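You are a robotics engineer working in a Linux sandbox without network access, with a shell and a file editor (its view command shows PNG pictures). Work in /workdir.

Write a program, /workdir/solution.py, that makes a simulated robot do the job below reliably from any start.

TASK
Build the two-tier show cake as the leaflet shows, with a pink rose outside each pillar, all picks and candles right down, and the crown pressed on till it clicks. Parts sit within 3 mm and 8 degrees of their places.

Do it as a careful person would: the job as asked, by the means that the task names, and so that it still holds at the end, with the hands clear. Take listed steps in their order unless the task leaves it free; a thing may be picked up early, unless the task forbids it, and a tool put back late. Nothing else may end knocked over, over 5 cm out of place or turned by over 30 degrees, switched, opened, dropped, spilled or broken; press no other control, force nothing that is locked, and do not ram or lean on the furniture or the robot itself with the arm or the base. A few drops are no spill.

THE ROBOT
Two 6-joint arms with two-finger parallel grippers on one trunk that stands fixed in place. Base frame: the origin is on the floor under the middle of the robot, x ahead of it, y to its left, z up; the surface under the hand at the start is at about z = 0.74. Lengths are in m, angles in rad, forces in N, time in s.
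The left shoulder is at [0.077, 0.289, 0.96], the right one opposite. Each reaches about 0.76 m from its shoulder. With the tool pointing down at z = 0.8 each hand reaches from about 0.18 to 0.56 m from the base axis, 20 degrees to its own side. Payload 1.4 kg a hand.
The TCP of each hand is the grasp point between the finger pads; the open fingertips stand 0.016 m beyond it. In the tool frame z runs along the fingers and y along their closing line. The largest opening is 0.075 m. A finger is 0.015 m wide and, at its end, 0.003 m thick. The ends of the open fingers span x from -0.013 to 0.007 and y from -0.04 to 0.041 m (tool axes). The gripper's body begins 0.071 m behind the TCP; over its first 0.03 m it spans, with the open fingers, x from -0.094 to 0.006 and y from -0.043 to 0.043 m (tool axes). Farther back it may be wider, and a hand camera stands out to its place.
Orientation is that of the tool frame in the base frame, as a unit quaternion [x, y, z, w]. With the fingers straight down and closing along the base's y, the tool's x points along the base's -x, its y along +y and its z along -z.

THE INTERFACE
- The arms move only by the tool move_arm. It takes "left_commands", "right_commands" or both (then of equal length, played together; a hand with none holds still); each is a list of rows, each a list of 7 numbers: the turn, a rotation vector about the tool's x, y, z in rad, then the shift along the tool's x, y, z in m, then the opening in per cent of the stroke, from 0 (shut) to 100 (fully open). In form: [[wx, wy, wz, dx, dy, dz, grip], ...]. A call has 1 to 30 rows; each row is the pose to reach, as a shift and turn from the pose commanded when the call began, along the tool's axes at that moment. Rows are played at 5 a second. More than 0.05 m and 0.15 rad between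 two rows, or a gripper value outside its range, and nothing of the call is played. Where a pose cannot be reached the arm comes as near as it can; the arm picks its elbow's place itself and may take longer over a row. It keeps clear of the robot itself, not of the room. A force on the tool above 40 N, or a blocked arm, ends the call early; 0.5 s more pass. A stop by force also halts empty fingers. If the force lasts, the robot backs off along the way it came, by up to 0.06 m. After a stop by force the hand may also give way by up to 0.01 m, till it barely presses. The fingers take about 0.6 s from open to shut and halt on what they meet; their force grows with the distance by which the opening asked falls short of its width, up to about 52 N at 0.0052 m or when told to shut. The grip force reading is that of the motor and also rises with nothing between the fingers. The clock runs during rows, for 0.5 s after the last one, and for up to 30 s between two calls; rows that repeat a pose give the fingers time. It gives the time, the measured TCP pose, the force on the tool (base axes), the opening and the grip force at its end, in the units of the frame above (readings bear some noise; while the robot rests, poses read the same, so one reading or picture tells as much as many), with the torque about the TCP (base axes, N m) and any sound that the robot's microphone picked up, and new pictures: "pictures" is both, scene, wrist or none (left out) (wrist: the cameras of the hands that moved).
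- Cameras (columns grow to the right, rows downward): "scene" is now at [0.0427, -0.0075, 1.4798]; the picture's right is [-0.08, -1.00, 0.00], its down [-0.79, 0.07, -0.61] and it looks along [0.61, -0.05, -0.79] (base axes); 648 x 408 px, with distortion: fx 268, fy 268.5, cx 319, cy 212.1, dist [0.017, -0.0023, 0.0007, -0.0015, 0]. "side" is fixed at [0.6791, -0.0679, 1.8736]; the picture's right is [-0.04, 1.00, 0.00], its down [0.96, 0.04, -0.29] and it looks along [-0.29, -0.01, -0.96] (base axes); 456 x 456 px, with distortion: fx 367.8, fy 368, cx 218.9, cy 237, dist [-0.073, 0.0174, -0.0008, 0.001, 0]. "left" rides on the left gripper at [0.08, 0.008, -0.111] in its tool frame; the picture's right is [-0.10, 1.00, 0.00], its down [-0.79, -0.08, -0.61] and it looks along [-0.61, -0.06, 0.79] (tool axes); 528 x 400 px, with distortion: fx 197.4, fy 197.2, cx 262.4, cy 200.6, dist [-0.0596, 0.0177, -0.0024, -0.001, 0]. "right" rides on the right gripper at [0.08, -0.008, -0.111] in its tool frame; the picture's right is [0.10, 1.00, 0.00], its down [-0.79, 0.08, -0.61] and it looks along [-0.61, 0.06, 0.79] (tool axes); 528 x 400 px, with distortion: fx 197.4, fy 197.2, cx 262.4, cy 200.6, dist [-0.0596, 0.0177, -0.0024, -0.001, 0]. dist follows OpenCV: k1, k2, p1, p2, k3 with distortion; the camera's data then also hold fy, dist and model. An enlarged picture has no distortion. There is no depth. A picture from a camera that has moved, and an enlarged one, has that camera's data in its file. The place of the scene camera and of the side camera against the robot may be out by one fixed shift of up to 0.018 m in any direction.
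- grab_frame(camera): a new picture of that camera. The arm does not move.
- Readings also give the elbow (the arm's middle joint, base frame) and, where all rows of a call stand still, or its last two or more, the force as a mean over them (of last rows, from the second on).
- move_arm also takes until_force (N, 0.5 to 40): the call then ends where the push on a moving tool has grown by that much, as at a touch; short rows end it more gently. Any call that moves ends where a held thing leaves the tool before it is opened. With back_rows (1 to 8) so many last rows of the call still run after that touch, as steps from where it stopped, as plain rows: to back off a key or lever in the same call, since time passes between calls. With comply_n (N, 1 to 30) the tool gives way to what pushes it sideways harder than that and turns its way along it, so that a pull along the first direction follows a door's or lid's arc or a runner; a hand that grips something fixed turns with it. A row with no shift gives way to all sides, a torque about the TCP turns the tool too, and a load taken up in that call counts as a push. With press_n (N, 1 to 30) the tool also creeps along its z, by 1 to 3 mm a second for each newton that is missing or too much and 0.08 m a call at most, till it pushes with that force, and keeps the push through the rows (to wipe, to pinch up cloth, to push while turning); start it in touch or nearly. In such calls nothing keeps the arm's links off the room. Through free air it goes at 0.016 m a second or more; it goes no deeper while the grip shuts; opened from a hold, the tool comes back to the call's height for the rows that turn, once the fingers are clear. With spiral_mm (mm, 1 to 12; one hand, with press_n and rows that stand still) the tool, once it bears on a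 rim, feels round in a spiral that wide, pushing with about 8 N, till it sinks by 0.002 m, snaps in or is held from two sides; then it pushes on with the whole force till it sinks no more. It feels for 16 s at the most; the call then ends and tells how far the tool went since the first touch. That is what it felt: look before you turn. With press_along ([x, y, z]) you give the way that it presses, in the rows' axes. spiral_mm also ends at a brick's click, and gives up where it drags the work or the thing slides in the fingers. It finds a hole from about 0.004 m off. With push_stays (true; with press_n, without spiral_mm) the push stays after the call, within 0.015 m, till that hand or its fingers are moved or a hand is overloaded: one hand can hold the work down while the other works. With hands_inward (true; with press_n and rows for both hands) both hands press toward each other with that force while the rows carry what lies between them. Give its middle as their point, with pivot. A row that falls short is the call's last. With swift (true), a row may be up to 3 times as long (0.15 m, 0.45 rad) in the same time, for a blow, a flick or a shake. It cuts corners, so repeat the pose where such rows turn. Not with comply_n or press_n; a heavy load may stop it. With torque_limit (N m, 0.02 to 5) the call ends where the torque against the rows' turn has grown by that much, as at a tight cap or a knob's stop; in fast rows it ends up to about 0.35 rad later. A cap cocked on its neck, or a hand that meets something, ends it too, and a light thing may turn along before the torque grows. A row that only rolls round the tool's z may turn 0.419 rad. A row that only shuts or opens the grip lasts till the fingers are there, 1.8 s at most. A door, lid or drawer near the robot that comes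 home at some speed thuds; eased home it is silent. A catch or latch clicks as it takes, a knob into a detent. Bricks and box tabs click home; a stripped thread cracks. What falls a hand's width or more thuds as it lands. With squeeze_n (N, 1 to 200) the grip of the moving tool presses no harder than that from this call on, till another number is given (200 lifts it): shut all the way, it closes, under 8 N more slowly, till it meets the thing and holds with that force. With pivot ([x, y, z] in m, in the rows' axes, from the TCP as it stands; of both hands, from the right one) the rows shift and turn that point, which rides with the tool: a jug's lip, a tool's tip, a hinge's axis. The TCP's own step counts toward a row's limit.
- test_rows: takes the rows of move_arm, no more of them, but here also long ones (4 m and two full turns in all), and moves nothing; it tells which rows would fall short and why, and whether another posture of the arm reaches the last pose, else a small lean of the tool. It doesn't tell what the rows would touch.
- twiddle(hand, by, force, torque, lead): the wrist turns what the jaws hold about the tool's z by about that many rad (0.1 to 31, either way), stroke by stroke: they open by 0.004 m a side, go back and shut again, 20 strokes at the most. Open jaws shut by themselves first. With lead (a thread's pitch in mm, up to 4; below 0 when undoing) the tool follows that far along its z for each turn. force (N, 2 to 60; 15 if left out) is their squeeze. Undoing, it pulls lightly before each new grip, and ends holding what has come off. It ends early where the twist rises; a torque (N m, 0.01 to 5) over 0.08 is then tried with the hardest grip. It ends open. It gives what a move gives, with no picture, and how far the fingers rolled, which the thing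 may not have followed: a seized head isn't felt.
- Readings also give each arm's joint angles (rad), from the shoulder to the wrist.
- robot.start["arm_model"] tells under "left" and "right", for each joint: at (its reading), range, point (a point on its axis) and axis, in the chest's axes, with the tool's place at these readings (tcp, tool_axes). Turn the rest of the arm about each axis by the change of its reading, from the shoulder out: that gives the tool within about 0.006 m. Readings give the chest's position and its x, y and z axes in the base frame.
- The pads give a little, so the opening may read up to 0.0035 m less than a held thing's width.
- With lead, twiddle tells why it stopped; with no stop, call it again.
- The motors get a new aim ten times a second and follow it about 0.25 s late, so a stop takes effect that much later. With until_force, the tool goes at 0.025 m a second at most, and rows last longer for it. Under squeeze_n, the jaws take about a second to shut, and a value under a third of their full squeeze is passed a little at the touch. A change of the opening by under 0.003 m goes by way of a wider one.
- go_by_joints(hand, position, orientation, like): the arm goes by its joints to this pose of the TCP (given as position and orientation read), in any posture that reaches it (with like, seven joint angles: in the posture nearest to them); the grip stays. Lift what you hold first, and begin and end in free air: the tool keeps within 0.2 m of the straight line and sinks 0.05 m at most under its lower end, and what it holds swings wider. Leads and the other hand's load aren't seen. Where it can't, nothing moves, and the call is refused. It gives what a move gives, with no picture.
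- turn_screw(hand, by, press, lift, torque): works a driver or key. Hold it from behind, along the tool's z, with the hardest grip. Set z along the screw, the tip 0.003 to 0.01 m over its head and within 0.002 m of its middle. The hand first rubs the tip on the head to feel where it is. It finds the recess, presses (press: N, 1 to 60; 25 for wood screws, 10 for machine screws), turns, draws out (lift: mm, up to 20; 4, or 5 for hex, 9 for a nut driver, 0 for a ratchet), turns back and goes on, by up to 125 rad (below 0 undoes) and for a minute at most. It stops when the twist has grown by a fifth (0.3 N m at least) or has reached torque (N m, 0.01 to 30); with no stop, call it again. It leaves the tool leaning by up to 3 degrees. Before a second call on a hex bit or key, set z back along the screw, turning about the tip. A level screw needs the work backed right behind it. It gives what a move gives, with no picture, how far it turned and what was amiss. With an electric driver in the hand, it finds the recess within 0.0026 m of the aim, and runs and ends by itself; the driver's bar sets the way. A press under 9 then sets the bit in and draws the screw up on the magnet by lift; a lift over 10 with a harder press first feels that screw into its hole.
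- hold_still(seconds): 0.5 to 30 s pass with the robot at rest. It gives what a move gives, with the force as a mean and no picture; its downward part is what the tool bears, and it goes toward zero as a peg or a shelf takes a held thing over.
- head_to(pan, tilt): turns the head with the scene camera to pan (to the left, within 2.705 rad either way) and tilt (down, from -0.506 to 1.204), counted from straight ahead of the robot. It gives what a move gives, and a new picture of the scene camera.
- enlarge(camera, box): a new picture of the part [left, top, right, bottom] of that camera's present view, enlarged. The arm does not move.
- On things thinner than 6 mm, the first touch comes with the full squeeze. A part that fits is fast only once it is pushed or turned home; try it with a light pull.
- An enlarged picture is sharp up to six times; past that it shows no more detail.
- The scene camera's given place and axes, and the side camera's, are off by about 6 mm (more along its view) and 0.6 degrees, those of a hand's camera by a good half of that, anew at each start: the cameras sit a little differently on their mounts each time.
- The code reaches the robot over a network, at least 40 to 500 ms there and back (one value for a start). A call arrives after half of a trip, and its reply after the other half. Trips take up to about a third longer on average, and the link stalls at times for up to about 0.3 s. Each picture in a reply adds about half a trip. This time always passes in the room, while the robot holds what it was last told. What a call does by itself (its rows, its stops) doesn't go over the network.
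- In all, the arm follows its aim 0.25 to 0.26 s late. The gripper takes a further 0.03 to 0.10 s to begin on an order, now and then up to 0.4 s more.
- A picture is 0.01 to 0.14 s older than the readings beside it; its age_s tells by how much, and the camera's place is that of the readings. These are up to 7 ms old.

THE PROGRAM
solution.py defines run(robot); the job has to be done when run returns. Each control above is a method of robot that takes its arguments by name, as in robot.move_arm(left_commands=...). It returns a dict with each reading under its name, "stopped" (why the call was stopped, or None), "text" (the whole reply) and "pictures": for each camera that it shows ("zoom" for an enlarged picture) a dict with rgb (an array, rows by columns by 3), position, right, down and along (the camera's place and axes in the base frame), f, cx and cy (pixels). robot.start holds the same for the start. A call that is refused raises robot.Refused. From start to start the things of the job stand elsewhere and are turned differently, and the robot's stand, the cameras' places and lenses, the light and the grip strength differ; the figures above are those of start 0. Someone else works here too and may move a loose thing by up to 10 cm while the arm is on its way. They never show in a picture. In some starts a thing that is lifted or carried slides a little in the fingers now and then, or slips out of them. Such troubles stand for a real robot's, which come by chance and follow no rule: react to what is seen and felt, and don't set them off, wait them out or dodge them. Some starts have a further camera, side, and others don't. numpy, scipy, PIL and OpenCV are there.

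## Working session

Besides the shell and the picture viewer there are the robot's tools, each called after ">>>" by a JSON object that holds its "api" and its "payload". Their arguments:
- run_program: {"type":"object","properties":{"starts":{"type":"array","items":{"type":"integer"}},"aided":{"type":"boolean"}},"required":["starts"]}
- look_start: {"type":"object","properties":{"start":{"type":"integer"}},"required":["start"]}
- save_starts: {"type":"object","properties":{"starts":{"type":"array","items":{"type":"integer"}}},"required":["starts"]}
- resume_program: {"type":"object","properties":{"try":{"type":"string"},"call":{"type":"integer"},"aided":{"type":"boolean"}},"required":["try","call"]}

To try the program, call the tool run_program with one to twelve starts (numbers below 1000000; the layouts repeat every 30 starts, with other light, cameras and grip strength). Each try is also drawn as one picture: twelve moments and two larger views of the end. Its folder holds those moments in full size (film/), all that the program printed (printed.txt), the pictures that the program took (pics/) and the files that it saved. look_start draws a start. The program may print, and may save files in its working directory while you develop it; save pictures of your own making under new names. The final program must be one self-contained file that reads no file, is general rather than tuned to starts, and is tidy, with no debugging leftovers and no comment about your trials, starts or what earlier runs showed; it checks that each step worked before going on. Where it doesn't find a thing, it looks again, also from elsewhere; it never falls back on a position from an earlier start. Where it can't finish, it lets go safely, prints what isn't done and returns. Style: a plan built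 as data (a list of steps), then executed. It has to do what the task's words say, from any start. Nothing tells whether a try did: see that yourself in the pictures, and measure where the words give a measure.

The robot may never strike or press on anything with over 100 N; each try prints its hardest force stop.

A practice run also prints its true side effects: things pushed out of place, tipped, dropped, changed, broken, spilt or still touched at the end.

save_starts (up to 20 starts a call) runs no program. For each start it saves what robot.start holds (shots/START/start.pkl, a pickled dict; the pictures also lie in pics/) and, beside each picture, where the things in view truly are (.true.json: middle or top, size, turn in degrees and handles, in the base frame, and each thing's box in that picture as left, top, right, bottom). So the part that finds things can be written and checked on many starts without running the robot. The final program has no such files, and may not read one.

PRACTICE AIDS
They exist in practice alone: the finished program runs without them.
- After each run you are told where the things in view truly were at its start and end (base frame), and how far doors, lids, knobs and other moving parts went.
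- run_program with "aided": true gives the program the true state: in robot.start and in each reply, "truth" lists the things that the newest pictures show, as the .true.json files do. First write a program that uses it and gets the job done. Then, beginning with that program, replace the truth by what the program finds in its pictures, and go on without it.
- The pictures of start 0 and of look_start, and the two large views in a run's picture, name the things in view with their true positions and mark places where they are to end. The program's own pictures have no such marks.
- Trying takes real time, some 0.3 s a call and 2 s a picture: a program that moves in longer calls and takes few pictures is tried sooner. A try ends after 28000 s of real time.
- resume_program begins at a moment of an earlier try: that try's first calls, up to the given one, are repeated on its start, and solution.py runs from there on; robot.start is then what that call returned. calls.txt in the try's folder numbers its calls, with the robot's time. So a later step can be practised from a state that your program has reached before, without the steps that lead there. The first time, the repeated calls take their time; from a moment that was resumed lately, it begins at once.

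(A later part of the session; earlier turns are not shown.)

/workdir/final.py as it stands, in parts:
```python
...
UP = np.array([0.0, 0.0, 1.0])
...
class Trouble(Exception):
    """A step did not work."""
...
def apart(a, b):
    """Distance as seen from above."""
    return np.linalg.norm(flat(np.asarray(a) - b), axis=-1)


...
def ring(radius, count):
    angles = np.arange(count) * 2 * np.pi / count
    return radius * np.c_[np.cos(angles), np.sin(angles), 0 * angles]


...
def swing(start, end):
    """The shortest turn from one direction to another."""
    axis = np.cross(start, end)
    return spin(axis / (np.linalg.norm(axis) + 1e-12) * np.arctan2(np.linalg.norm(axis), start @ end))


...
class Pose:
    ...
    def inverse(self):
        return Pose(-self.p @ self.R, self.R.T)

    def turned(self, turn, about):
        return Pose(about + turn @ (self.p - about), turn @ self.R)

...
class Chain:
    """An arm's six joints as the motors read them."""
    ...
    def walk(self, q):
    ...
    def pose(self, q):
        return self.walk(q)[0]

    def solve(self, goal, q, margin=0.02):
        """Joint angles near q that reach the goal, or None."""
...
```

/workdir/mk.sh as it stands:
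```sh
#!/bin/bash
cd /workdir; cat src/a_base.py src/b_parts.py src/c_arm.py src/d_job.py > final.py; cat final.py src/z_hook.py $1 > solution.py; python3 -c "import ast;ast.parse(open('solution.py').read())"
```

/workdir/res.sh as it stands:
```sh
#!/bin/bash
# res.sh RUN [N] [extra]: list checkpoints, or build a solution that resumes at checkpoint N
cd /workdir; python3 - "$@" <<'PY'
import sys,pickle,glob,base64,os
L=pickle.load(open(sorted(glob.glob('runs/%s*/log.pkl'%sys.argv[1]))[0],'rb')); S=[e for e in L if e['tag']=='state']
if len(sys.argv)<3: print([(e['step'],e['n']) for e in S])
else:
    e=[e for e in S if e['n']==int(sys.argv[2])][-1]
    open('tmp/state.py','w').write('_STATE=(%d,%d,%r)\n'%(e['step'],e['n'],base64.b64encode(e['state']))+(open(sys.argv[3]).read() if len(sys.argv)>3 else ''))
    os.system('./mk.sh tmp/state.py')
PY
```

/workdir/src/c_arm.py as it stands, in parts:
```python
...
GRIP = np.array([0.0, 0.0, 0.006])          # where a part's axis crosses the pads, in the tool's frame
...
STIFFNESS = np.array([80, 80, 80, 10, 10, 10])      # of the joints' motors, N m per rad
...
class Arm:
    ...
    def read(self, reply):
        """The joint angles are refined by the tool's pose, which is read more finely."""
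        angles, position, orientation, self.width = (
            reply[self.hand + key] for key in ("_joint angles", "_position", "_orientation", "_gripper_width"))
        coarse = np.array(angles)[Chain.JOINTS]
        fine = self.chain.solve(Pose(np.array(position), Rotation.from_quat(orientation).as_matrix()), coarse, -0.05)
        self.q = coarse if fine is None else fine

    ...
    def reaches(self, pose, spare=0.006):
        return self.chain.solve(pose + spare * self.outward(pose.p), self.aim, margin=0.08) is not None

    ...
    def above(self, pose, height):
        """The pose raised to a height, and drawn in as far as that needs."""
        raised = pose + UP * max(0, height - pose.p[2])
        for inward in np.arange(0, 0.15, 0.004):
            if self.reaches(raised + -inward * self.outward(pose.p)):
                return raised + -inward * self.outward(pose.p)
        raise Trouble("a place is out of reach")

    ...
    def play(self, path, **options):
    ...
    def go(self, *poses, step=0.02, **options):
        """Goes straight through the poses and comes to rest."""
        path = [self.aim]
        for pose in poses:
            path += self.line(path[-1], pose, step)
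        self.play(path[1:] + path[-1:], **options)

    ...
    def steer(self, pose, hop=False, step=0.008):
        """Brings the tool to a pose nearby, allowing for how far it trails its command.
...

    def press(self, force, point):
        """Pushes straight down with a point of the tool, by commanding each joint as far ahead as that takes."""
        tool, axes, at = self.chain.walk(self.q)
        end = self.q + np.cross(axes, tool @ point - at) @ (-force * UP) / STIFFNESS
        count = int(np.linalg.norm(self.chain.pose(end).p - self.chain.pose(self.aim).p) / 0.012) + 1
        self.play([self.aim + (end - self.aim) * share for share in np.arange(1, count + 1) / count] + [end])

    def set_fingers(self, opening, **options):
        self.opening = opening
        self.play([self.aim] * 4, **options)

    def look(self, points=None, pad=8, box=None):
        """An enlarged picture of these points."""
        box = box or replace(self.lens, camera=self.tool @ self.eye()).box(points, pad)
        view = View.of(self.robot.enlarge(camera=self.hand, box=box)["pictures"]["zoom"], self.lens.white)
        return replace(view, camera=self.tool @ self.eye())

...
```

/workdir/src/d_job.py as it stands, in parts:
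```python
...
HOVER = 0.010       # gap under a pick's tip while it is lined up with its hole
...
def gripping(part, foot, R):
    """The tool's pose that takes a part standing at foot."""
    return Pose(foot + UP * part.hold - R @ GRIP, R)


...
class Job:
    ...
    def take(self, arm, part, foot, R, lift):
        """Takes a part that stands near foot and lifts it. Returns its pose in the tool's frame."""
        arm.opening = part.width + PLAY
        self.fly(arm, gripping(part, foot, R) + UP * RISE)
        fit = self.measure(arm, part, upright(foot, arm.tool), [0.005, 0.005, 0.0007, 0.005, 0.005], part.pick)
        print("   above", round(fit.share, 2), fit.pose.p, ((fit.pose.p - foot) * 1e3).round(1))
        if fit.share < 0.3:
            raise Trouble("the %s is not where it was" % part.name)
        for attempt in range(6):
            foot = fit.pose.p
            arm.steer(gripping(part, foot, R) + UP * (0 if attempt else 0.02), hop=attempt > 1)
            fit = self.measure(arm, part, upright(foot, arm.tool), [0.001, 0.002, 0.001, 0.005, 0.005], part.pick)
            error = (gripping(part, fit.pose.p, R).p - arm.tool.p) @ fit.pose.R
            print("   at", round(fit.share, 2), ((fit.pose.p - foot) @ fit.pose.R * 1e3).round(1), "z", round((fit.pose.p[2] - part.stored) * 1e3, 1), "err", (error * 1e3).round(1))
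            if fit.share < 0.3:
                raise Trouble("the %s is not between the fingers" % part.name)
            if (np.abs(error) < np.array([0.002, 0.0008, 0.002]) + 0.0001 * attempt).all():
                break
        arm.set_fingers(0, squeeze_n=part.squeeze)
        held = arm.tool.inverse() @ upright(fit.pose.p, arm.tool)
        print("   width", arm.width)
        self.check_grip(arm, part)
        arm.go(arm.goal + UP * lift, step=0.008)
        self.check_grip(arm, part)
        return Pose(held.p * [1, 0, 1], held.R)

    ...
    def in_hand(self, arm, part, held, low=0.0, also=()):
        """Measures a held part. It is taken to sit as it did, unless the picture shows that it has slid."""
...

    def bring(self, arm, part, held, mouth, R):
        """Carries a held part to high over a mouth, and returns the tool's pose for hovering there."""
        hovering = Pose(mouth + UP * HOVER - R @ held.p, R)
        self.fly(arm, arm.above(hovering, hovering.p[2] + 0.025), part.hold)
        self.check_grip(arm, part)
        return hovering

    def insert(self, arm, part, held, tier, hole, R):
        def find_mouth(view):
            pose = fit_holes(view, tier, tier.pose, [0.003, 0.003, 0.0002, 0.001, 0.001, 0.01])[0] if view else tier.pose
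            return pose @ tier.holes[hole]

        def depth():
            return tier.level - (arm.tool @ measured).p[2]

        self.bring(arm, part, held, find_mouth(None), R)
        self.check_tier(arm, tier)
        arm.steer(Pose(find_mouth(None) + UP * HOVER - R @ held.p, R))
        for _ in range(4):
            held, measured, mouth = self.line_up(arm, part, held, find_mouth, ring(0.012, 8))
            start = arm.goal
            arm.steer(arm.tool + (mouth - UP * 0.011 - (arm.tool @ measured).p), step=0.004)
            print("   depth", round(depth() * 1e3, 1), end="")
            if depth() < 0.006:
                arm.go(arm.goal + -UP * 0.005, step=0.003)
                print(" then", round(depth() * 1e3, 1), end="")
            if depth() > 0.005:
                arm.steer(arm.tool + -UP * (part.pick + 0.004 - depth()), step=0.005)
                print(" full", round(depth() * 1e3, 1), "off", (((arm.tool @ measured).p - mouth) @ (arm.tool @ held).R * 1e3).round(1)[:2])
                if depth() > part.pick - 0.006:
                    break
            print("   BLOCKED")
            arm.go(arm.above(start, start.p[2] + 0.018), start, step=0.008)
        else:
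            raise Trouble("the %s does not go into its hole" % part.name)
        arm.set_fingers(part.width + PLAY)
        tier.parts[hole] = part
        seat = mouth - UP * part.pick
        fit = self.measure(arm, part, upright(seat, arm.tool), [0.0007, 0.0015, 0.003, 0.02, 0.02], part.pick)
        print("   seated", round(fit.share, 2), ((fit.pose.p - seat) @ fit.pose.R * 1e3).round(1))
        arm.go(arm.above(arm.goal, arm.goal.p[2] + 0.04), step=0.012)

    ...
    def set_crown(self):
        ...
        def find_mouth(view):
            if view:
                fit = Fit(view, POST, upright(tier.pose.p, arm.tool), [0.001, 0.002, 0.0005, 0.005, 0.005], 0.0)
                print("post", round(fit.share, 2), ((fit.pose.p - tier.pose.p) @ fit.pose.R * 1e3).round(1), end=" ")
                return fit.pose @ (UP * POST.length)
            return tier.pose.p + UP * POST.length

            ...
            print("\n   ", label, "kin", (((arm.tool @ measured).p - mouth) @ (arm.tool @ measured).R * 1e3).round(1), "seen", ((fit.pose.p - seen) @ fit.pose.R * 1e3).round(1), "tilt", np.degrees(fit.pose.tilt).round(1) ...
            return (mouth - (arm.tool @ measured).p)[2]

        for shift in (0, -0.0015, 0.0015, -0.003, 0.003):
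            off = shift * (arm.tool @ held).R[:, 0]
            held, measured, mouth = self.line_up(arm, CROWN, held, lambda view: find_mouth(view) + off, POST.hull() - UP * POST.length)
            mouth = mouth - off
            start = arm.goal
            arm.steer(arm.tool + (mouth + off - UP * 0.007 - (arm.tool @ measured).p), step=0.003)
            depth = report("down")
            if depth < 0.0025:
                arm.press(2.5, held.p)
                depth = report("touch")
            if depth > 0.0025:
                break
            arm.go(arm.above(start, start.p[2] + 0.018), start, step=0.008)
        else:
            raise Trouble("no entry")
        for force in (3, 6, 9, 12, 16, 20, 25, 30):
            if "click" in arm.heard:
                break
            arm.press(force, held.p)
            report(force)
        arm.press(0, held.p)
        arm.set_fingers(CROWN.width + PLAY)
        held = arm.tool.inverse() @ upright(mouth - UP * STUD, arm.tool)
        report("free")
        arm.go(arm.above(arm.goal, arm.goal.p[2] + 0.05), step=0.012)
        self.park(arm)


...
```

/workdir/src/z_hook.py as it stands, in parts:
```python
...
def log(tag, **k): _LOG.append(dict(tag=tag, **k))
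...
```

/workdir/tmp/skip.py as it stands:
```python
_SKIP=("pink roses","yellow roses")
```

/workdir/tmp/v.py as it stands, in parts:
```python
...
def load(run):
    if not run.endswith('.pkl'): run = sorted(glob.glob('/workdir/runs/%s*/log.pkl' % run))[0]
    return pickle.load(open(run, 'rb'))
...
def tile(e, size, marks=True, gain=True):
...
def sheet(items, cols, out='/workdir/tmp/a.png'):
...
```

>>> {"api": "run_program", "payload": {"starts": [0,1,13]}}

```text
start 0: the program ran to its end; ended at 403 s after 250 calls; force stops 0; side effects: cake candle is still touched; picture: runs/019_start0/film.png
truly, at the start (base frame, m): lower cake tier middle [0.486, -0.009, 0.773], turned -91.0 degrees; pink sugar rose middle [0.358, 0.32, 0.774], turned -82.0 degrees; yellow sugar rose middle [0.367, 0.262, 0.774], turned -82.0 degrees; yellow sugar rose middle [0.375, 0.205, 0.774], turned -82.0 degrees; pink sugar rose middle [0.416, 0.328, 0.774], turned -82.0 degrees; yellow sugar rose middle [0.424, 0.27, 0.774], turned -82.0 degrees; yellow sugar rose middle [0.432, 0.213, 0.774], turned -82.0 degrees; pink sugar rose middle [0.473, 0.336, 0.774], turned -82.0 degrees; yellow sugar rose middle [0.481, 0.279, 0.774], turned -82.0 degrees; yellow sugar rose middle [0.49, 0.221, 0.774], turned -82.0 degrees; cake pillar middle [0.531, 0.344, 0.785], turned -82.0 degrees; cake pillar middle [0.539, 0.287, 0.785], turned -82.0 degrees; cake pillar middle [0.547, 0.229, 0.785], turned -82.0 degrees; upper cake tier middle [0.51, -0.355, 0.804], turned -100.0 degrees; blue cake candle middle [0.364, -0.263, 0.778], turned -100.0 degrees; blue cake candle middle [0.357, -0.307, 0.778], turned -100.0 degrees
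truly, at the end (base frame, m): lower cake tier middle [0.486, -0.009, 0.773], turned -91.0 degrees; pink sugar rose middle [0.358, 0.32, 0.774], turned -82.0 degrees; yellow sugar rose middle [0.367, 0.262, 0.774], turned -82.0 degrees; yellow sugar rose middle [0.375, 0.205, 0.774], turned -82.0 degrees; pink sugar rose middle [0.416, 0.328, 0.774], turned -82.0 degrees; yellow sugar rose middle [0.424, 0.27, 0.774], turned -82.0 degrees; yellow sugar rose middle [0.432, 0.213, 0.774], turned -82.0 degrees; pink sugar rose middle [0.473, 0.336, 0.774], turned -82.0 degrees; yellow sugar rose middle [0.481, 0.279, 0.774], turned -82.0 degrees; yellow sugar rose middle [0.49, 0.221, 0.774], turned -82.0 degrees; cake pillar middle [0.466, 0.027, 0.815], turned -103.0 degrees; cake pillar middle [0.465, -0.045, 0.815], turned -100.0 degrees; cake pillar middle [0.529, -0.01, 0.815], turned -98.0 degrees; upper cake tier middle [0.487, -0.01, 0.9], turned -90.0 degrees; blue cake candle middle [0.363, -0.263, 0.779], turned -100.0 degrees; blue cake candle middle [0.356, -0.307, 0.779], turned -99.0 degrees
 0.  -0. ] z 1.9 err [ -0.6  -0.3 -19.2]
   at 0.87 [-0.2 -0.  -0.1] z 1.8 err [-0.6  0.5  0.2]
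   width 0.0108
   tier [0, 1, 2, 4, 5] 5 [ 2.4 -3.5  1.3] 1.0
   held 0.6 0.61 moved [1.2 0.3 0.2] [ 0.  -0.3] tilt 0.5 err [ 0.5 -3.1 -0.2]
   held 0.62 0.62 moved [1.5 0.3 0.1] [ 0.  -0.4] tilt 0.5 err [-1.4  0.9  0.9]
   held 0.6 0.61 moved [1.4 0.3 0.2] [ 0.1 -0.3] tilt 0.4 err [-0.8  1.9  0.6]
   held 0.62 0.63 moved [1.4 0.3 0.1] [-0.  -0.4] tilt 0.6 err [-1.3  1.6 -1.4]
   held 0.6 0.61 moved [1.3 0.3 0.2] [ 0.1 -0.2] tilt 0.6 err [-0.2  0.2 -1.6]
   depth -0.7 then -0.2   BLOCKED
   held 0.61 0.61 moved [1.5 0.3 0.1] [ 0.  -0.4] tilt 0.5 err [ 1.2 -0.1 -1.2]
   depth 10.4 full 16.5 off [0.4 1.5]
   seated 0.53 [-1.  -1.6 -1. ]
candle 2 [ 0.393  -0.3594  0.748 ] t 344.4 215
   plan 1.4 [32. 20. 30.]
   above 0.83 [ 0.3904 -0.3587  0.7498] [-2.6  0.7  1.8]
   at 0.88 [-0.5 -0.3  0.2] z 2.0 err [ -0.4  -0.5 -19.8]
   at 0.87 [ 0.  -0.3 -0.2] z 1.8 err [-0.5 -0.2  0.2]
   width 0.0106
   tier [0, 1, 2, 5] 4 [-4.   2.7 -0.2] 0.83
   held 0.59 0.6 moved [ 1.   0.3 -0.2] [ 0.3 -0.2] tilt 0.3 err [-0.6 -0.1  5.8]
   depth -0.2 then 0.2   BLOCKED
   held 0.55 0.57 moved [ 0.9  0.3 -0.2] [ 0.3 -0.1] tilt 0.6 err [-1.1 -1.   7.8]
   held 0.58 0.59 moved [ 1.1  0.3 -0.2] [ 0.4 -0.3] tilt 0.6 err [-0.7 -1.2 -0.5]
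   depth -0.2 then 0.1   BLOCKED
   held 0.6 0.61 moved [ 1.   0.3 -0.2] [ 0.4 -0.3] tilt 0.7 err [-0.6 -1.3 -0.2]
   held 0.56 0.57 moved [ 1.2  0.3 -0.3] [ 0.4 -0.3] tilt 0.6 err [-0.8 -0.9  0.5]
   depth -0.3 then -0.1   BLOCKED
   held 0.59 0.6 moved [ 1.   0.3 -0.2] [ 0.4 -0.2] tilt 0.7 err [ 0.  -1.3  0.3]
   held 0.59 0.61 moved [ 1.1  0.2 -0.2] [ 0.3 -0.2] tilt 0.5 err [-1.3  0.2 -1. ]
   depth -0.0 then 0.2   BLOCKED
Traceback (most recent call last):
  File "solution.py", line 1370, in run
    try: _run(r)
         ~~~~^^^
  File "solution.py", line 1298, in run
    step(job, *arguments)
    ~~~~^^^^^^^^^^^^^^^^^
  File "solution.py", line 1362, in g
    _STEP[0] = k; checkpoint(job); print('==', PLAN0[k][0], r.n, r.now); return f(job, *a)
                                                                                ~^^^^^^^^^
  File "solution.py", line 1113, in set_parts
    self.insert(arm, part, held, tier, hole, put.R)
    ~~~~~~~~~~~^^^^^^^^^^^^^^^^^^^^^^^^^^^^^^^^^^^^
  File "solution.py", line 1095, in insert
    raise Trouble("the %s does not go into its hole" % part.name)
<run_path>.Trouble: the candle does not go into its hole

cpu 35

start 1: the program ran to its end; ended at 594 s after 340 calls; force stops 0; side effects: cake candle is still touched; picture: runs/019_start1/film.png
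truly, at the start (base frame, m): lower cake tier middle [0.482, 0.009, 0.773], turned -85.0 degrees; pink sugar rose middle [0.359, 0.334, 0.774], turned -89.0 degrees; yellow sugar rose middle [0.36, 0.276, 0.774], turned -89.0 degrees; yellow sugar rose middle [0.362, 0.218, 0.774], turned -89.0 degrees; pink sugar rose middle [0.417, 0.336, 0.774], turned -89.0 degrees; yellow sugar rose middle [0.418, 0.278, 0.774], turned -89.0 degrees; yellow sugar rose middle [0.42, 0.22, 0.774], turned -89.0 degrees; pink sugar rose middle [0.475, 0.337, 0.774], turned -89.0 degrees; yellow sugar rose middle [0.476, 0.279, 0.774], turned -89.0 degrees; yellow sugar rose middle [0.478, 0.221, 0.774], turned -89.0 degrees; cake pillar middle [0.533, 0.338, 0.785], turned -89.0 degrees; cake pillar middle [0.534, 0.28, 0.785], turned -89.0 degrees; cake pillar middle [0.536, 0.222, 0.785], turned -89.0 degrees; upper cake tier middle [0.506, -0.264, 0.804], turned -65.0 degrees; blue cake candle middle [0.334, -0.271, 0.778], turned -65.0 degrees; blue cake candle middle [0.352, -0.311, 0.778], turned -65.0 degrees
truly, at the end (base frame, m): lower cake tier middle [0.483, 0.009, 0.773], turned -85.0 degrees; pink sugar rose middle [0.359, 0.334, 0.774], turned -89.0 degrees; yellow sugar rose middle [0.36, 0.276, 0.774], turned -89.0 degrees; yellow sugar rose middle [0.362, 0.218, 0.774], turned -89.0 degrees; pink sugar rose middle [0.417, 0.336, 0.774], turned -89.0 degrees; yellow sugar rose middle [0.418, 0.278, 0.774], turned -89.0 degrees; yellow sugar rose middle [0.42, 0.22, 0.774], turned -89.0 degrees; pink sugar rose middle [0.475, 0.337, 0.774], turned -89.0 degrees; yellow sugar rose middle [0.476, 0.279, 0.774], turned -89.0 degrees; yellow sugar rose middle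 [0.478, 0.221, 0.774], turned -89.0 degrees; cake pillar middle [0.466, -0.029, 0.815], turned -103.0 degrees; cake pillar middle [0.459, 0.043, 0.815], turned -100.0 degrees; cake pillar middle [0.525, 0.013, 0.815], turned -102.0 degrees; upper cake tier middle [0.484, 0.01, 0.9], turned -85.0 degrees; blue cake candle middle [0.452, -0.012, 0.934], turned -34.0 degrees; blue cake candle middle [0.448, 0.027, 0.91], turned -23.0 degrees
2 -0.2] [ 0.2 -0.5] tilt 0.5 err [-2.  -0.7 -4.5]
   held 0.53 0.54 moved [ 1.   0.4 -0.2] [ 0.4 -0.4] tilt 0.3 err [ 1.8 -0.8  3.9]
   held 0.54 0.55 moved [ 1.1  0.2 -0.2] [ 0.2 -0.5] tilt 0.7 err [-2.2 -0.5 -5.2]
   held 0.51 0.54 moved [ 0.8  0.4 -0.2] [ 0.4 -0.2] tilt 0.3 err [1.8 0.1 5. ]
   depth 7.6 full 16.9 off [-1.5 -0.1]
   seated 0.8 [-2.2  0.4  0.5]
candle 1 [ 0.3391 -0.27    0.748 ] t 517.2 296
   plan 0.0 [28.  0.  0.]
   above 0.85 [ 0.339  -0.2674  0.7492] [-0.1  2.6  1.2]
   at 0.9 [ 0.1 -0.1  0. ] z 1.3 err [  0.9   1.6 -21.1]
   at 0.9 [ 0.2  0.3 -0.3] z 1.0 err [-2.5  0.4  1.2]
   at 0.9 [ 0.1 -0.5 -0.1] z 0.9 err [ 1.9 -0.5 -2. ]
   width 0.0106
   tier [1] 1 [-0.9  1.6  0. ] 1.0
   held 0.54 0.56 moved [ 0.6  0.4 -0.2] [ 0.1 -0.2] tilt 0.2 err [0.  1.3 2.2]
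   held 0.57 0.57 moved [ 0.4  0.4 -0.1] [ 0.1 -0.2] tilt 0.3 err [ 1.4  1.  -1.8]
   held 0.54 0.56 moved [ 0.4  0.3 -0.2] [ 0.1 -0.4] tilt 1.0 err [-0.5 -1.2 -4.1]
   depth -0.4 then -0.4   BLOCKED
   held 0.54 0.56 moved [ 0.3  0.4 -0.1] [ 0.1 -0.4] tilt 0.9 err [-0.4 -2.3 -2.2]
   held 0.53 0.54 moved [ 0.4  0.3 -0.1] [ 0.  -0.4] tilt 0.9 err [-1.  -2.3 -1.9]
   held 0.53 0.54 moved [ 0.6  0.5 -0.2] [ 0.1 -0.3] tilt 0.5 err [ 0.8 -1.6  3.3]
   held 0.57 0.58 moved [ 0.4  0.5 -0.1] [ 0.2 -0.2] tilt 0.5 err [ 0.1  1.8 -1.5]
   depth -0.5 then -0.2   BLOCKED
   held 0.56 0.57 moved [ 0.4  0.5 -0.2] [ 0.2 -0.1] tilt 0.5 err [ 0.8  2.3 -1.5]
   held 0.53 0.53 moved [ 0.3  0.5 -0.2] [ 0.2 -0.1] tilt 0.8 err [-0.7  2.4 -2.9]
   held 0.57 0.58 moved [ 0.7  0.5 -0.2] [ 0.2 -0.3] tilt 0.6 err [0.  1.  2.9]
   depth -0.4 then -0.3   BLOCKED
   held 0.57 0.57 moved [ 0.2  0.5 -0.1] [ 0.3 -0.2] tilt 1.0 err [-0.1 -0.8 -0. ]
   depth -0.3 then -0.0   BLOCKED
Traceback (most recent call last):
  File "solution.py", line 1370, in run
    try: _run(r)
         ~~~~^^^
  File "solution.py", line 1298, in run
    step(job, *arguments)
    ~~~~^^^^^^^^^^^^^^^^^
  File "solution.py", line 1362, in g
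    _STEP[0] = k; checkpoint(job); print('==', PLAN0[k][0], r.n, r.now); return f(job, *a)
                                                                                ~^^^^^^^^^
  File "solution.py", line 1113, in set_parts
    self.insert(arm, part, held, tier, hole, put.R)
    ~~~~~~~~~~~^^^^^^^^^^^^^^^^^^^^^^^^^^^^^^^^^^^^
  File "solution.py", line 1095, in insert
    raise Trouble("the %s does not go into its hole" % part.name)
<run_path>.Trouble: the candle does not go into its hole

cpu 50

start 13: the program ran to its end; ended at 387 s after 227 calls; force stops 0; side effects: cake candle is still touched; picture: runs/019_start13/film.png
truly, at the start (base frame, m): lower cake tier middle [0.51, 0.012, 0.773], turned -86.0 degrees; pink sugar rose middle [0.362, 0.336, 0.774], turned -90.0 degrees; yellow sugar rose middle [0.363, 0.278, 0.774], turned -90.0 degrees; yellow sugar rose middle [0.363, 0.22, 0.774], turned -90.0 degrees; pink sugar rose middle [0.42, 0.337, 0.774], turned -90.0 degrees; yellow sugar rose middle [0.421, 0.279, 0.774], turned -90.0 degrees; yellow sugar rose middle [0.421, 0.221, 0.774], turned -90.0 degrees; pink sugar rose middle [0.478, 0.337, 0.774], turned -90.0 degrees; yellow sugar rose middle [0.479, 0.279, 0.774], turned -90.0 degrees; yellow sugar rose middle [0.479, 0.221, 0.774], turned -90.0 degrees; cake pillar middle [0.536, 0.337, 0.785], turned -90.0 degrees; cake pillar middle [0.537, 0.279, 0.785], turned -90.0 degrees; cake pillar middle [0.537, 0.221, 0.785], turned -90.0 degrees; upper cake tier middle [0.527, -0.351, 0.804], turned -106.0 degrees; blue cake candle middle [0.392, -0.244, 0.778], turned -106.0 degrees; blue cake candle middle [0.38, -0.286, 0.778], turned -106.0 degrees
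truly, at the end (base frame, m): lower cake tier middle [0.51, 0.012, 0.773], turned -86.0 degrees; pink sugar rose middle [0.362, 0.336, 0.774], turned -90.0 degrees; yellow sugar rose middle [0.363, 0.278, 0.774], turned -90.0 degrees; yellow sugar rose middle [0.363, 0.22, 0.774], turned -90.0 degrees; pink sugar rose middle [0.42, 0.337, 0.774], turned -90.0 degrees; yellow sugar rose middle [0.421, 0.279, 0.774], turned -90.0 degrees; yellow sugar rose middle [0.421, 0.221, 0.774], turned -90.0 degrees; pink sugar rose middle [0.478, 0.337, 0.774], turned -90.0 degrees; yellow sugar rose middle [0.479, 0.279, 0.774], turned -90.0 degrees; yellow sugar rose middle [0.479, 0.221, 0.774], turned -90.0 degrees; cake pillar middle [0.492, -0.026, 0.815], turned -149.0 degrees; cake pillar middle [0.487, 0.047, 0.815], turned -99.0 degrees; cake pillar middle [0.552, 0.015, 0.815], turned -92.0 degrees; upper cake tier middle [0.511, 0.012, 0.9], turned -86.0 degrees; blue cake candle middle [0.391, -0.243, 0.779], turned -106.0 degrees; blue cake candle middle [0.379, -0.285, 0.779], turned -106.0 degrees
 -0.2663  0.748 ] t 278.8 166
   plan 5.7 [40.  0. 10.]
   above 0.86 [ 0.4366 -0.2646  0.7492] [-0.2  1.8  1.2]
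   at 0.89 [-0.2  1.2  0. ] z 1.2 err [ -0.7   1.7 -19.7]
   at 0.87 [-0.5  0.4 -0.2] z 1.0 err [-1.   1.1 -0.6]
   at 0.86 [ 0.2 -0.1  0.1] z 1.1 err [ 0.7 -0.3  0.8]
   width 0.0105
   tier [0, 1, 4] 6 [-1.9  3.6 -0.2] 0.75
   held 0.45 0.48 moved [ 0.4  1.2 -0. ] [0.5 0.1] tilt 1.0 err [ 1.2 -0.3  8.7]
   held 0.43 0.44 moved [ 0.8  1.  -0.1] [ 0.3 -0.2] tilt 0.8 err [-1.7 -1.4  2.9]
   held 0.48 0.51 moved [ 0.4  1.2 -0.1] [0.6 0.1] tilt 1.4 err [ 0.1 -2.2 -0.1]
   held 0.48 0.49 moved [ 1.   0.9 -0.1] [ 0.2 -0.2] tilt 0.6 err [-0.9 -1.2 -0.6]
   depth 9.9 full 17.6 off [0.3 0.3]
   seated 0.72 [-0.9  0.3 -0.5]
candle 0 [ 0.424  -0.3082  0.748 ] t 324.2 192
   plan 2.9 [ 40.  10. -30.]
   above 0.84 [ 0.4222 -0.3066  0.7495] [-1.8  1.6  1.5]
   at 0.85 [ 0.3  1.3 -0.2] z 1.3 err [  0.5   1.8 -20. ]
   at 0.86 [ 0.2  0.2 -0.4] z 0.9 err [ 0.5 -0.1  0.2]
   width 0.0107
   tier [0, 1, 2, 3, 4] 5 [ 3.1 -3.8  0.7] 1.0
   held 0.6 0.61 moved [ 0.2  0.9 -1. ] [ 0.1 -0.1] tilt 0.1 err [ 2.1 -3.5  7.6]
   held 0.63 0.65 moved [ 0.4  0.9 -1.1] [ 0.  -0.2] tilt 0.5 err [0.5 1.1 2.3]
   depth -1.4 then -0.8   BLOCKED
   held 0.61 0.63 moved [ 0.4  0.9 -1. ] [ 0.1 -0.3] tilt 0.6 err [0.3 2.3 3.1]
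   held 0.63 0.63 moved [ 0.3  0.8 -1. ] [ 0.  -0.3] tilt 0.4 err [-0.6  1.7 -1.9]
   held 0.63 0.65 moved [ 0.3  0.8 -1. ] [ 0.  -0.2] tilt 0.6 err [-1.2  1.   1. ]
   depth -1.4 then -1.3   BLOCKED
   held 0.61 0.62 moved [ 0.3  0.8 -1.1] [ 0.  -0.3] tilt 0.6 err [-0.9  0.6  0.7]
   depth -1.2 then -0.3   BLOCKED
   held 0.62 0.64 moved [ 0.5  0.9 -1.1] [ 0.1 -0.2] tilt 0.6 err [-0.7 -0.5  1.1]
   depth -1.6 then -0.8   BLOCKED
Traceback (most recent call last):
  File "solution.py", line 1370, in run
    try: _run(r)
         ~~~~^^^
  File "solution.py", line 1298, in run
    step(job, *arguments)
    ~~~~^^^^^^^^^^^^^^^^^
  File "solution.py", line 1362, in g
    _STEP[0] = k; checkpoint(job); print('==', PLAN0[k][0], r.n, r.now); return f(job, *a)
                                                                                ~^^^^^^^^^
  File "solution.py", line 1113, in set_parts
    self.insert(arm, part, held, tier, hole, put.R)
    ~~~~~~~~~~~^^^^^^^^^^^^^^^^^^^^^^^^^^^^^^^^^^^^
  File "solution.py", line 1095, in insert
    raise Trouble("the %s does not go into its hole" % part.name)
<run_path>.Trouble: the candle does not go into its hole

cpu 34
```

```bash
cd /workdir; cat > tmp/p7.py <<'E'
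import sys; sys.path.insert(0,'/workdir/tmp')
from v import *
import pickle
run,S,n0=sys.argv[1],sys.argv[2],int(sys.argv[3])
L=load('/workdir/runs/%s_start%s/log.pkl'%(run,S))
st=pickle.load(open('shots/%s/start.pkl'%S,'rb')); ch=F.Chain(st,'right')
def q_of(r):
    c=np.array(r['right_joint angles'])[F.Chain.JOINTS]
    return ch.solve(F.Pose(np.array(r['right_position']),F.Rotation.from_quat(r['right_orientation']).as_matrix()),c,-0.05)
last=None; items=[]
for e in L:
    if e.get('n',0)<n0: continue
    if e['tag']=='line_up':
        P=F.Pose(*e['fits'][0]['pose']); held=F.Pose(*e['tool']).inverse()@P; ref=ch.pose(e['q'])@held; q0=e['q']
        print(e['n'],'look aim-q',np.degrees(e['aim']-e['q']).round(2)); items.append((str(e['n']),tile(e,460)[1]))
        last=1
    if e['tag']=='move' and last:
        q=q_of(e['r']); print('    ',e['n'],len(e['kw']['right_commands']),(((ch.pose(q)@held).p-ref.p)@P.R*1e3).round(1),np.degrees(q-q0).round(2))
sheet(items[-8:],4)
E
python3 tmp/p7.py 019 13 200
```

```text
206 look aim-q [ 0.01  0.02 -0.78  0.71  0.2  -0.1 ]
     207 9 [ 0.4 -3.7  5.9] [-0.34  0.64 -2.69  2.44 -0.12 -0.33]
208 look aim-q [-0.1  -0.26 -0.48  0.14  0.06 -0.17]
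     209 6 [ 4.5  3.5 -6.6] [ 0.06 -1.3   4.57 -4.85  0.15  0.15]
     210 3 [ 6.8  5.1 -7.2] [ 0.06 -1.72  5.82 -6.46  0.1   0.11]
     211 10 [-0.2 -0.9 -0.8] [-0.02  0.12 -0.11  0.19  0.13 -0.02]
212 look aim-q [-0.09 -0.38 -0.37 -0.05 -0.07 -0.16]
     213 8 [1.6 0.5 5.4] [-0.03  0.55 -2.11  1.28  0.04  0.01]
214 look aim-q [ 0.14  0.01 -0.69  0.23  0.01  0.01]
     215 8 [-0.6  2.5 -3.1] [ 0.24  0.38 -0.03 -0.21  0.01  0.02]
216 look aim-q [ 0.09 -0.31 -0.33  0.11  0.1   0.16]
     217 7 [ 2.5  3.3 -8.2] [ 0.14 -2.33  6.83 -6.12  0.07  0.12]
     218 3 [ 4.4  4.7 -8.3] [ 0.16 -2.71  7.82 -7.42  0.11  0.1 ]
     219 10 [-0.1 -0.5  0.3] [-0.    0.03 -0.13  0.16  0.09 -0.02]
220 look aim-q [ 0.1  -0.34 -0.2  -0.05  0.01  0.18]
     221 7 [ 4.1  4.8 -8.7] [ 0.14 -2.15  6.75 -6.52 -0.01  0.09]
     222 3 [ 7.2  7.6 -9.5] [ 0.21 -2.23  7.47 -8.02  0.11  0.3 ]
     223 10 [-0.9  0.4 -0.5] [ 0.09 -0.18  0.41 -0.17  0.04  0.1 ]
224 look aim-q [ 0.01 -0.17 -0.61  0.13 -0.03  0.08]
     225 6 [ 4.8  3.  -7.8] [-0.05 -2.03  6.27 -6.1  -0.03  0.03]
     226 3 [ 6.1  4.3 -8.5] [ 0.02 -2.66  7.91 -7.8   0.09  0.14]
     227 10 [ 0.8 -0.1 -1.9] [-0.04  0.45 -0.44  0.15  0.05  0.09]
```

View /workdir/tmp/a.png

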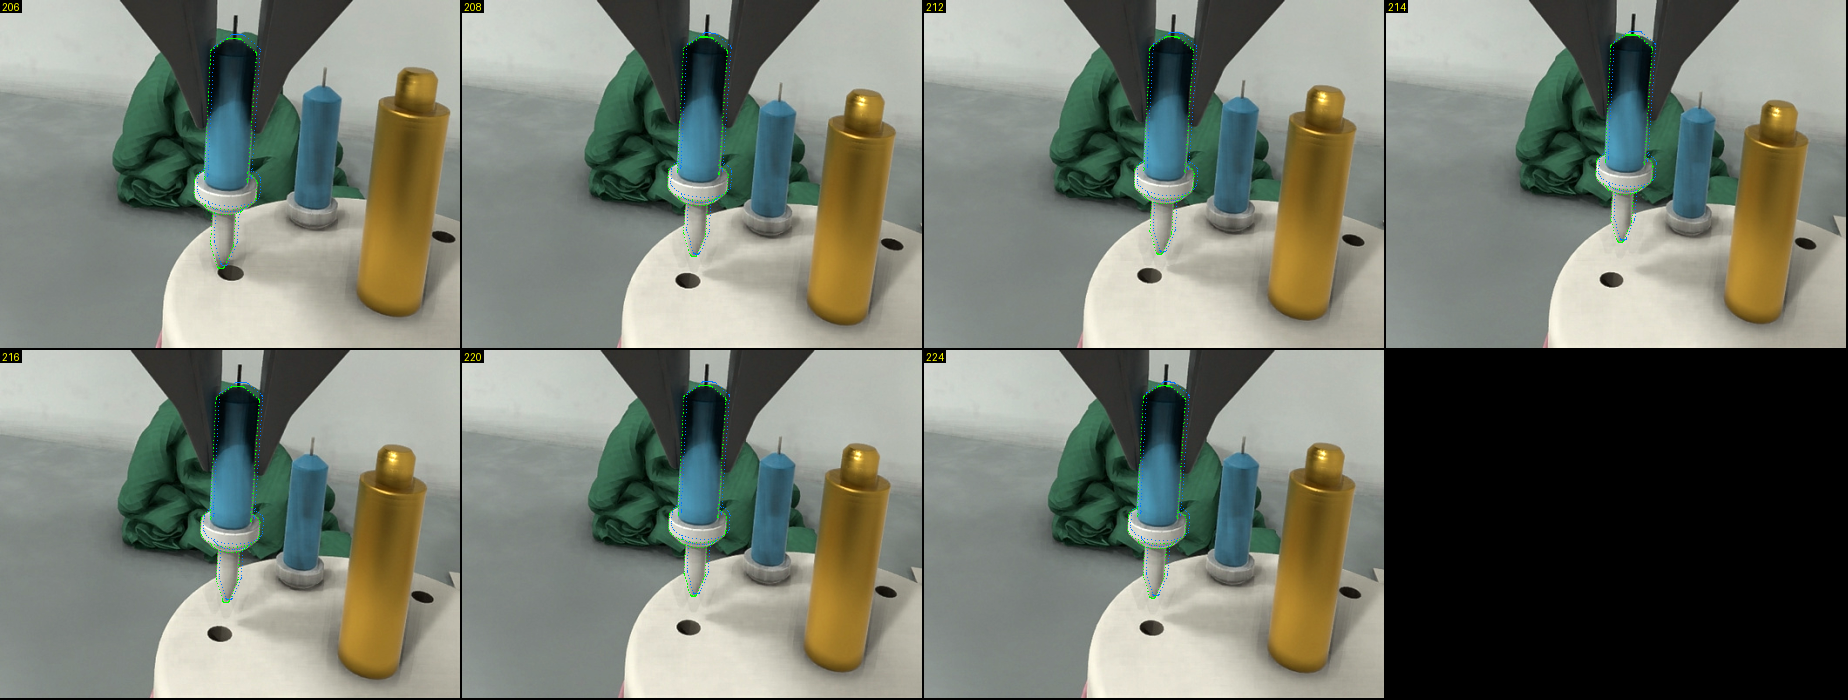

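```bash
cd /workdir; python3 - <<'E'
p='src/c_arm.py'; s=open(p).read()
a=s.index("    def press(self"); b=s.index("    def set_fingers(self")
s=s[:a]+'''    def levers(self, point):
        """How a point of the tool moves with each joint."""
        tool, axes, at = self.chain.walk(self.q)
        return np.cross(axes, tool @ point - at)

    def ease(self, end, step):
        """Turns the joints evenly to nearby angles."""
        count = int(np.linalg.norm(self.chain.pose(end).p - self.chain.pose(self.aim).p) / step) + 1
        self.play([self.aim + (end - self.aim) * share for share in np.arange(1, count + 1) / count] + [end])

    def nudge(self, point, shift):
        """Shifts a point of the tool by a few millimetres with shoulder and wrist alone, which do that most finely."""
        end = self.aim.copy()
        end[[1, 3, 4]] += np.linalg.solve(self.levers(point)[[1, 3, 4]].T, shift)
        self.ease(end, 0.003)

    def press(self, point, force):
        """Pushes straight down with a point of the tool, by commanding each joint as far ahead as that takes."""
        self.ease(self.q + self.levers(point) @ (-force * UP) / STIFFNESS, 0.012)

'''+s[b:]
open(p,'w').write(s)
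p='src/d_job.py'; s=open(p).read()
s=s.replace("arm.press(2.5, held.p)","arm.press(held.p, 2.5)").replace("arm.press(force, held.p)","arm.press(held.p, force)").replace("arm.press(0, held.p)","arm.press(held.p, 0)")
a=s.index("        for attempt in range(6):\n            fit, held = self.in_hand"); b=s.index("    def bring(")
s=s[:a]+'''        for attempt in range(8):
            fit, held = self.in_hand(arm, part, held, also=[mouth + around])
            mouth = find_mouth(fit.view)
            error = mouth - fit.pose.p
            print("tilt", np.degrees(fit.pose.tilt).round(1), "err", (error @ fit.pose.R * 1e3).round(1))
            if fit.pose.tilt > 0.06 + 0.01 * attempt or apart(error, 0) > 0.005:
                target = arm.tool.turned(swing(fit.pose.axis, UP), fit.pose.p) + error + UP * HOVER
                if fit.pose.tilt < 0.05 or not arm.reaches(target + UP * 0.01):
                    target = arm.tool + error + UP * HOVER
                arm.steer(target, hop=True)
            elif apart(error, 0) > 0.0007 + 0.0001 * attempt or error[2] < -0.007:
                arm.nudge(held.p, error + UP * 0.004)
            else:
                break
        return held, arm.tool.inverse() @ fit.pose, mouth

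'''+s[b:]
a=s.index("            start = arm.goal\n            arm.steer(arm.tool + (mouth - UP * 0.011"); b=s.index("            if depth() > 0.005:")
s=s[:a]+'''            start, upper = arm.goal, arm.tool
            arm.nudge(held.p, mouth - UP * 0.008 - (arm.tool @ measured).p)
            print("   depth", round(depth() * 1e3, 1), (((arm.tool @ measured).p - mouth) @ (arm.tool @ held).R * 1e3).round(1)[:2], end="")
            if depth() < 0.005:
                arm.nudge(held.p, -UP * 0.006)
                print(" then", round(depth() * 1e3, 1), end="")
'''+s[b:]
s=s.replace('''            print("   BLOCKED")
            arm.go(arm.above(start, start.p[2] + 0.018), start, step=0.008)''','''            print("   BLOCKED")
            arm.look(np.vstack([mouth + ring(0.012, 8), mouth + UP * 0.03]))
            arm.go(arm.above(start, start.p[2] + 0.022), arm.above(start, start.p[2] + 0.006), step=0.008)''')
s=s.replace("arm.steer(arm.tool + -UP * (part.pick + 0.004 - depth()), step=0.005)","""arm.steer(Pose(mouth - UP * (part.pick + 0.004) - upper.R @ measured.p, upper.R), step=0.005)""")
s=s.replace("arm.steer(arm.tool + (mouth + off - UP * 0.007 - (arm.tool @ measured).p), step=0.003)","arm.nudge(held.p, mouth + off - UP * 0.007 - (arm.tool @ measured).p)")
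s=s.replace('''            arm.go(arm.above(start, start.p[2] + 0.018), start, step=0.008)
        else:
            raise Trouble("no entry")''','''            arm.go(arm.above(start, start.p[2] + 0.022), arm.above(start, start.p[2] + 0.006), step=0.008)
        else:
            raise Trouble("no entry")''')
# grasp: fine corrections by nudge
s=s.replace('''            arm.steer(gripping(part, foot, R) + UP * (0 if attempt else 0.02), hop=attempt > 1)
''','''            if attempt > 1:
                arm.nudge(GRIP, foot + UP * part.hold - arm.tool @ GRIP)
            else:
                arm.steer(gripping(part, foot, R) + UP * (0 if attempt else 0.02))
''')
s=s.replace("error = (gripping(part, fit.pose.p, R).p - arm.tool.p) @ fit.pose.R","error = (fit.pose.p + UP * part.hold - arm.tool @ GRIP) @ fit.pose.R")
open(p,'w').write(s)
E
./res.sh 019_start13; ./res.sh 019_start13 166 tmp/skip.py
```

```text
[(0, 0), (1, 10), (2, 54), (3, 60), (3, 60), (3, 82), (3, 106), (6, 126), (7, 132), (8, 166), (8, 166), (8, 192)]
```

>>> {"api": "resume_program", "payload": {"try": "019_start13", "call": 166}}

```text
start 13: the program ran to its end; ended at 390 s after 80 calls; force stops 0; side effects: cake candle is still touched; picture: runs/020_start13/film.png
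truly, at the start (base frame, m): lower cake tier middle [0.51, 0.012, 0.773], turned -86.0 degrees; pink sugar rose middle [0.362, 0.336, 0.774], turned -90.0 degrees; yellow sugar rose middle [0.363, 0.278, 0.774], turned -90.0 degrees; yellow sugar rose middle [0.363, 0.22, 0.774], turned -90.0 degrees; pink sugar rose middle [0.42, 0.337, 0.774], turned -90.0 degrees; yellow sugar rose middle [0.421, 0.279, 0.774], turned -90.0 degrees; yellow sugar rose middle [0.421, 0.221, 0.774], turned -90.0 degrees; pink sugar rose middle [0.478, 0.337, 0.774], turned -90.0 degrees; yellow sugar rose middle [0.479, 0.279, 0.774], turned -90.0 degrees; yellow sugar rose middle [0.479, 0.221, 0.774], turned -90.0 degrees; cake pillar middle [0.536, 0.337, 0.785], turned -90.0 degrees; cake pillar middle [0.537, 0.279, 0.785], turned -90.0 degrees; cake pillar middle [0.537, 0.221, 0.785], turned -90.0 degrees; upper cake tier middle [0.527, -0.351, 0.804], turned -106.0 degrees; blue cake candle middle [0.392, -0.244, 0.778], turned -106.0 degrees; blue cake candle middle [0.38, -0.286, 0.778], turned -106.0 degrees
truly, at the end (base frame, m): lower cake tier middle [0.51, 0.012, 0.773], turned -86.0 degrees; pink sugar rose middle [0.362, 0.336, 0.774], turned -90.0 degrees; yellow sugar rose middle [0.363, 0.278, 0.774], turned -90.0 degrees; yellow sugar rose middle [0.363, 0.22, 0.774], turned -90.0 degrees; pink sugar rose middle [0.42, 0.337, 0.774], turned -90.0 degrees; yellow sugar rose middle [0.421, 0.279, 0.774], turned -90.0 degrees; yellow sugar rose middle [0.421, 0.221, 0.774], turned -90.0 degrees; pink sugar rose middle [0.478, 0.337, 0.774], turned -90.0 degrees; yellow sugar rose middle [0.479, 0.279, 0.774], turned -90.0 degrees; yellow sugar rose middle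 [0.479, 0.221, 0.774], turned -90.0 degrees; cake pillar middle [0.492, -0.026, 0.815], turned -148.0 degrees; cake pillar middle [0.487, 0.047, 0.815], turned -98.0 degrees; cake pillar middle [0.552, 0.015, 0.815], turned -91.0 degrees; upper cake tier middle [0.511, 0.012, 0.9], turned -87.0 degrees; blue cake candle middle [0.392, -0.243, 0.779], turned -106.0 degrees; blue cake candle middle [0.38, -0.286, 0.779], turned -106.0 degrees
 0.4 err [-1.1 -0.6 -6.6]
   held 0.48 0.49 moved [ 1.2  1.  -0.1] [ 0.3 -0.3] tilt 0.6 err [ 0.5 -0.4 -4.5]
   depth 1.4 [ 0.3 -0.1] then 6.6 full 18.2 off [1.9 0.7]
   seated 0.43 [-0.2 -0.2 -2.4]
candle 0 [ 0.424  -0.3082  0.748 ] t 319.9 195
   plan 2.9 [ 40.  10. -30.]
   above 0.83 [ 0.4227 -0.3072  0.7496] [-1.3  1.   1.6]
   at 0.85 [ 0.1  1.3 -0.3] z 1.2 err [ -1.    2.  -20.5]
   at 0.86 [ 0.1  0.7 -0.4] z 0.8 err [ 0.3  0.5 -0.8]
   width 0.0107
   tier [0, 1, 2, 3, 4] 5 [ 1.9 -5.2  0.8] 1.0
   held 0.59 0.6 moved [ 0.6  0.9 -1. ] [ 0.4 -0.2] tilt 0.2 err [ 1.6 -2.  -4.3]
   held 0.59 0.61 moved [ 0.7  0.9 -1. ] [ 0.4 -0.3] tilt 0.7 err [-0.5  0.3 -4. ]
   depth -1.8 [0.8 1.8] then -1.3   BLOCKED
   held 0.6 0.63 moved [ 0.8  0.9 -1. ] [ 0.4 -0.3] tilt 1.1 err [ 0.2  1.9 -5.2]
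   held 0.61 0.63 moved [ 0.9  0.9 -1. ] [ 0.3 -0.3] tilt 0.8 err [-1.4  0.9 -6.5]
   held 0.6 0.61 moved [ 0.7  0.9 -1. ] [ 0.4 -0.3] tilt 0.4 err [-0.3 -0.  -6. ]
   depth -1.6 [2.2 1.8] then -1.0   BLOCKED
   held 0.6 0.61 moved [ 0.7  0.9 -1. ] [ 0.4 -0.4] tilt 1.0 err [ 0.9  1.1 -8.1]
   held 0.6 0.61 moved [ 0.7  0.9 -1. ] [ 0.4 -0.4] tilt 0.6 err [-0.3  0.2 -8.5]
   held 0.61 0.62 moved [ 0.7  0.9 -1. ] [ 0.4 -0.4] tilt 0.5 err [-1.1 -1.1 -7.8]
   held 0.57 0.58 moved [ 0.5  1.  -1. ] [ 0.5 -0.1] tilt 1.5 err [ 1.7 -1.1 -3. ]
   held 0.57 0.59 moved [ 0.6  1.  -1. ] [ 0.4 -0.1] tilt 1.3 err [-0.3 -0.5 -2.3]
   depth -1.7 [2.2 1.7] then -1.0   BLOCKED
   held 0.6 0.61 moved [ 0.6  1.  -1. ] [ 0.4 -0.2] tilt 2.0 err [-0.1  2.1 -3.4]
   held 0.6 0.62 moved [ 0.7  1.  -1. ] [ 0.4 -0.2] tilt 1.9 err [-0.1  1.4 -3.3]
   held 0.6 0.62 moved [ 0.7  0.9 -1. ] [ 0.4 -0.3] tilt 1.4 err [-0.6 -0.4 -7. ]
   depth -1.5 [1.2 2.4] then -1.5   BLOCKED
Traceback (most recent call last):
  File "solution.py", line 1390, in run
    try: _run(r)
         ~~~~^^^
  File "solution.py", line 1318, in run
    step(job, *arguments)
    ~~~~^^^^^^^^^^^^^^^^^
  File "solution.py", line 1382, in g
    _STEP[0] = k; checkpoint(job); print('==', PLAN0[k][0], r.n, r.now); return f(job, *a)
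                                                                                ~^^^^^^^^^
  File "solution.py", line 1133, in set_parts
    self.insert(arm, part, held, tier, hole, put.R)
    ~~~~~~~~~~~^^^^^^^^^^^^^^^^^^^^^^^^^^^^^^^^^^^^
  File "solution.py", line 1115, in insert
    raise Trouble("the %s does not go into its hole" % part.name)
<run_path>.Trouble: the candle does not go into its hole

cpu 13
```

```bash
cd /workdir; python3 tmp/v.py 020_start13 'insert|line_up' 5 380 4 19
```

```text
15
```

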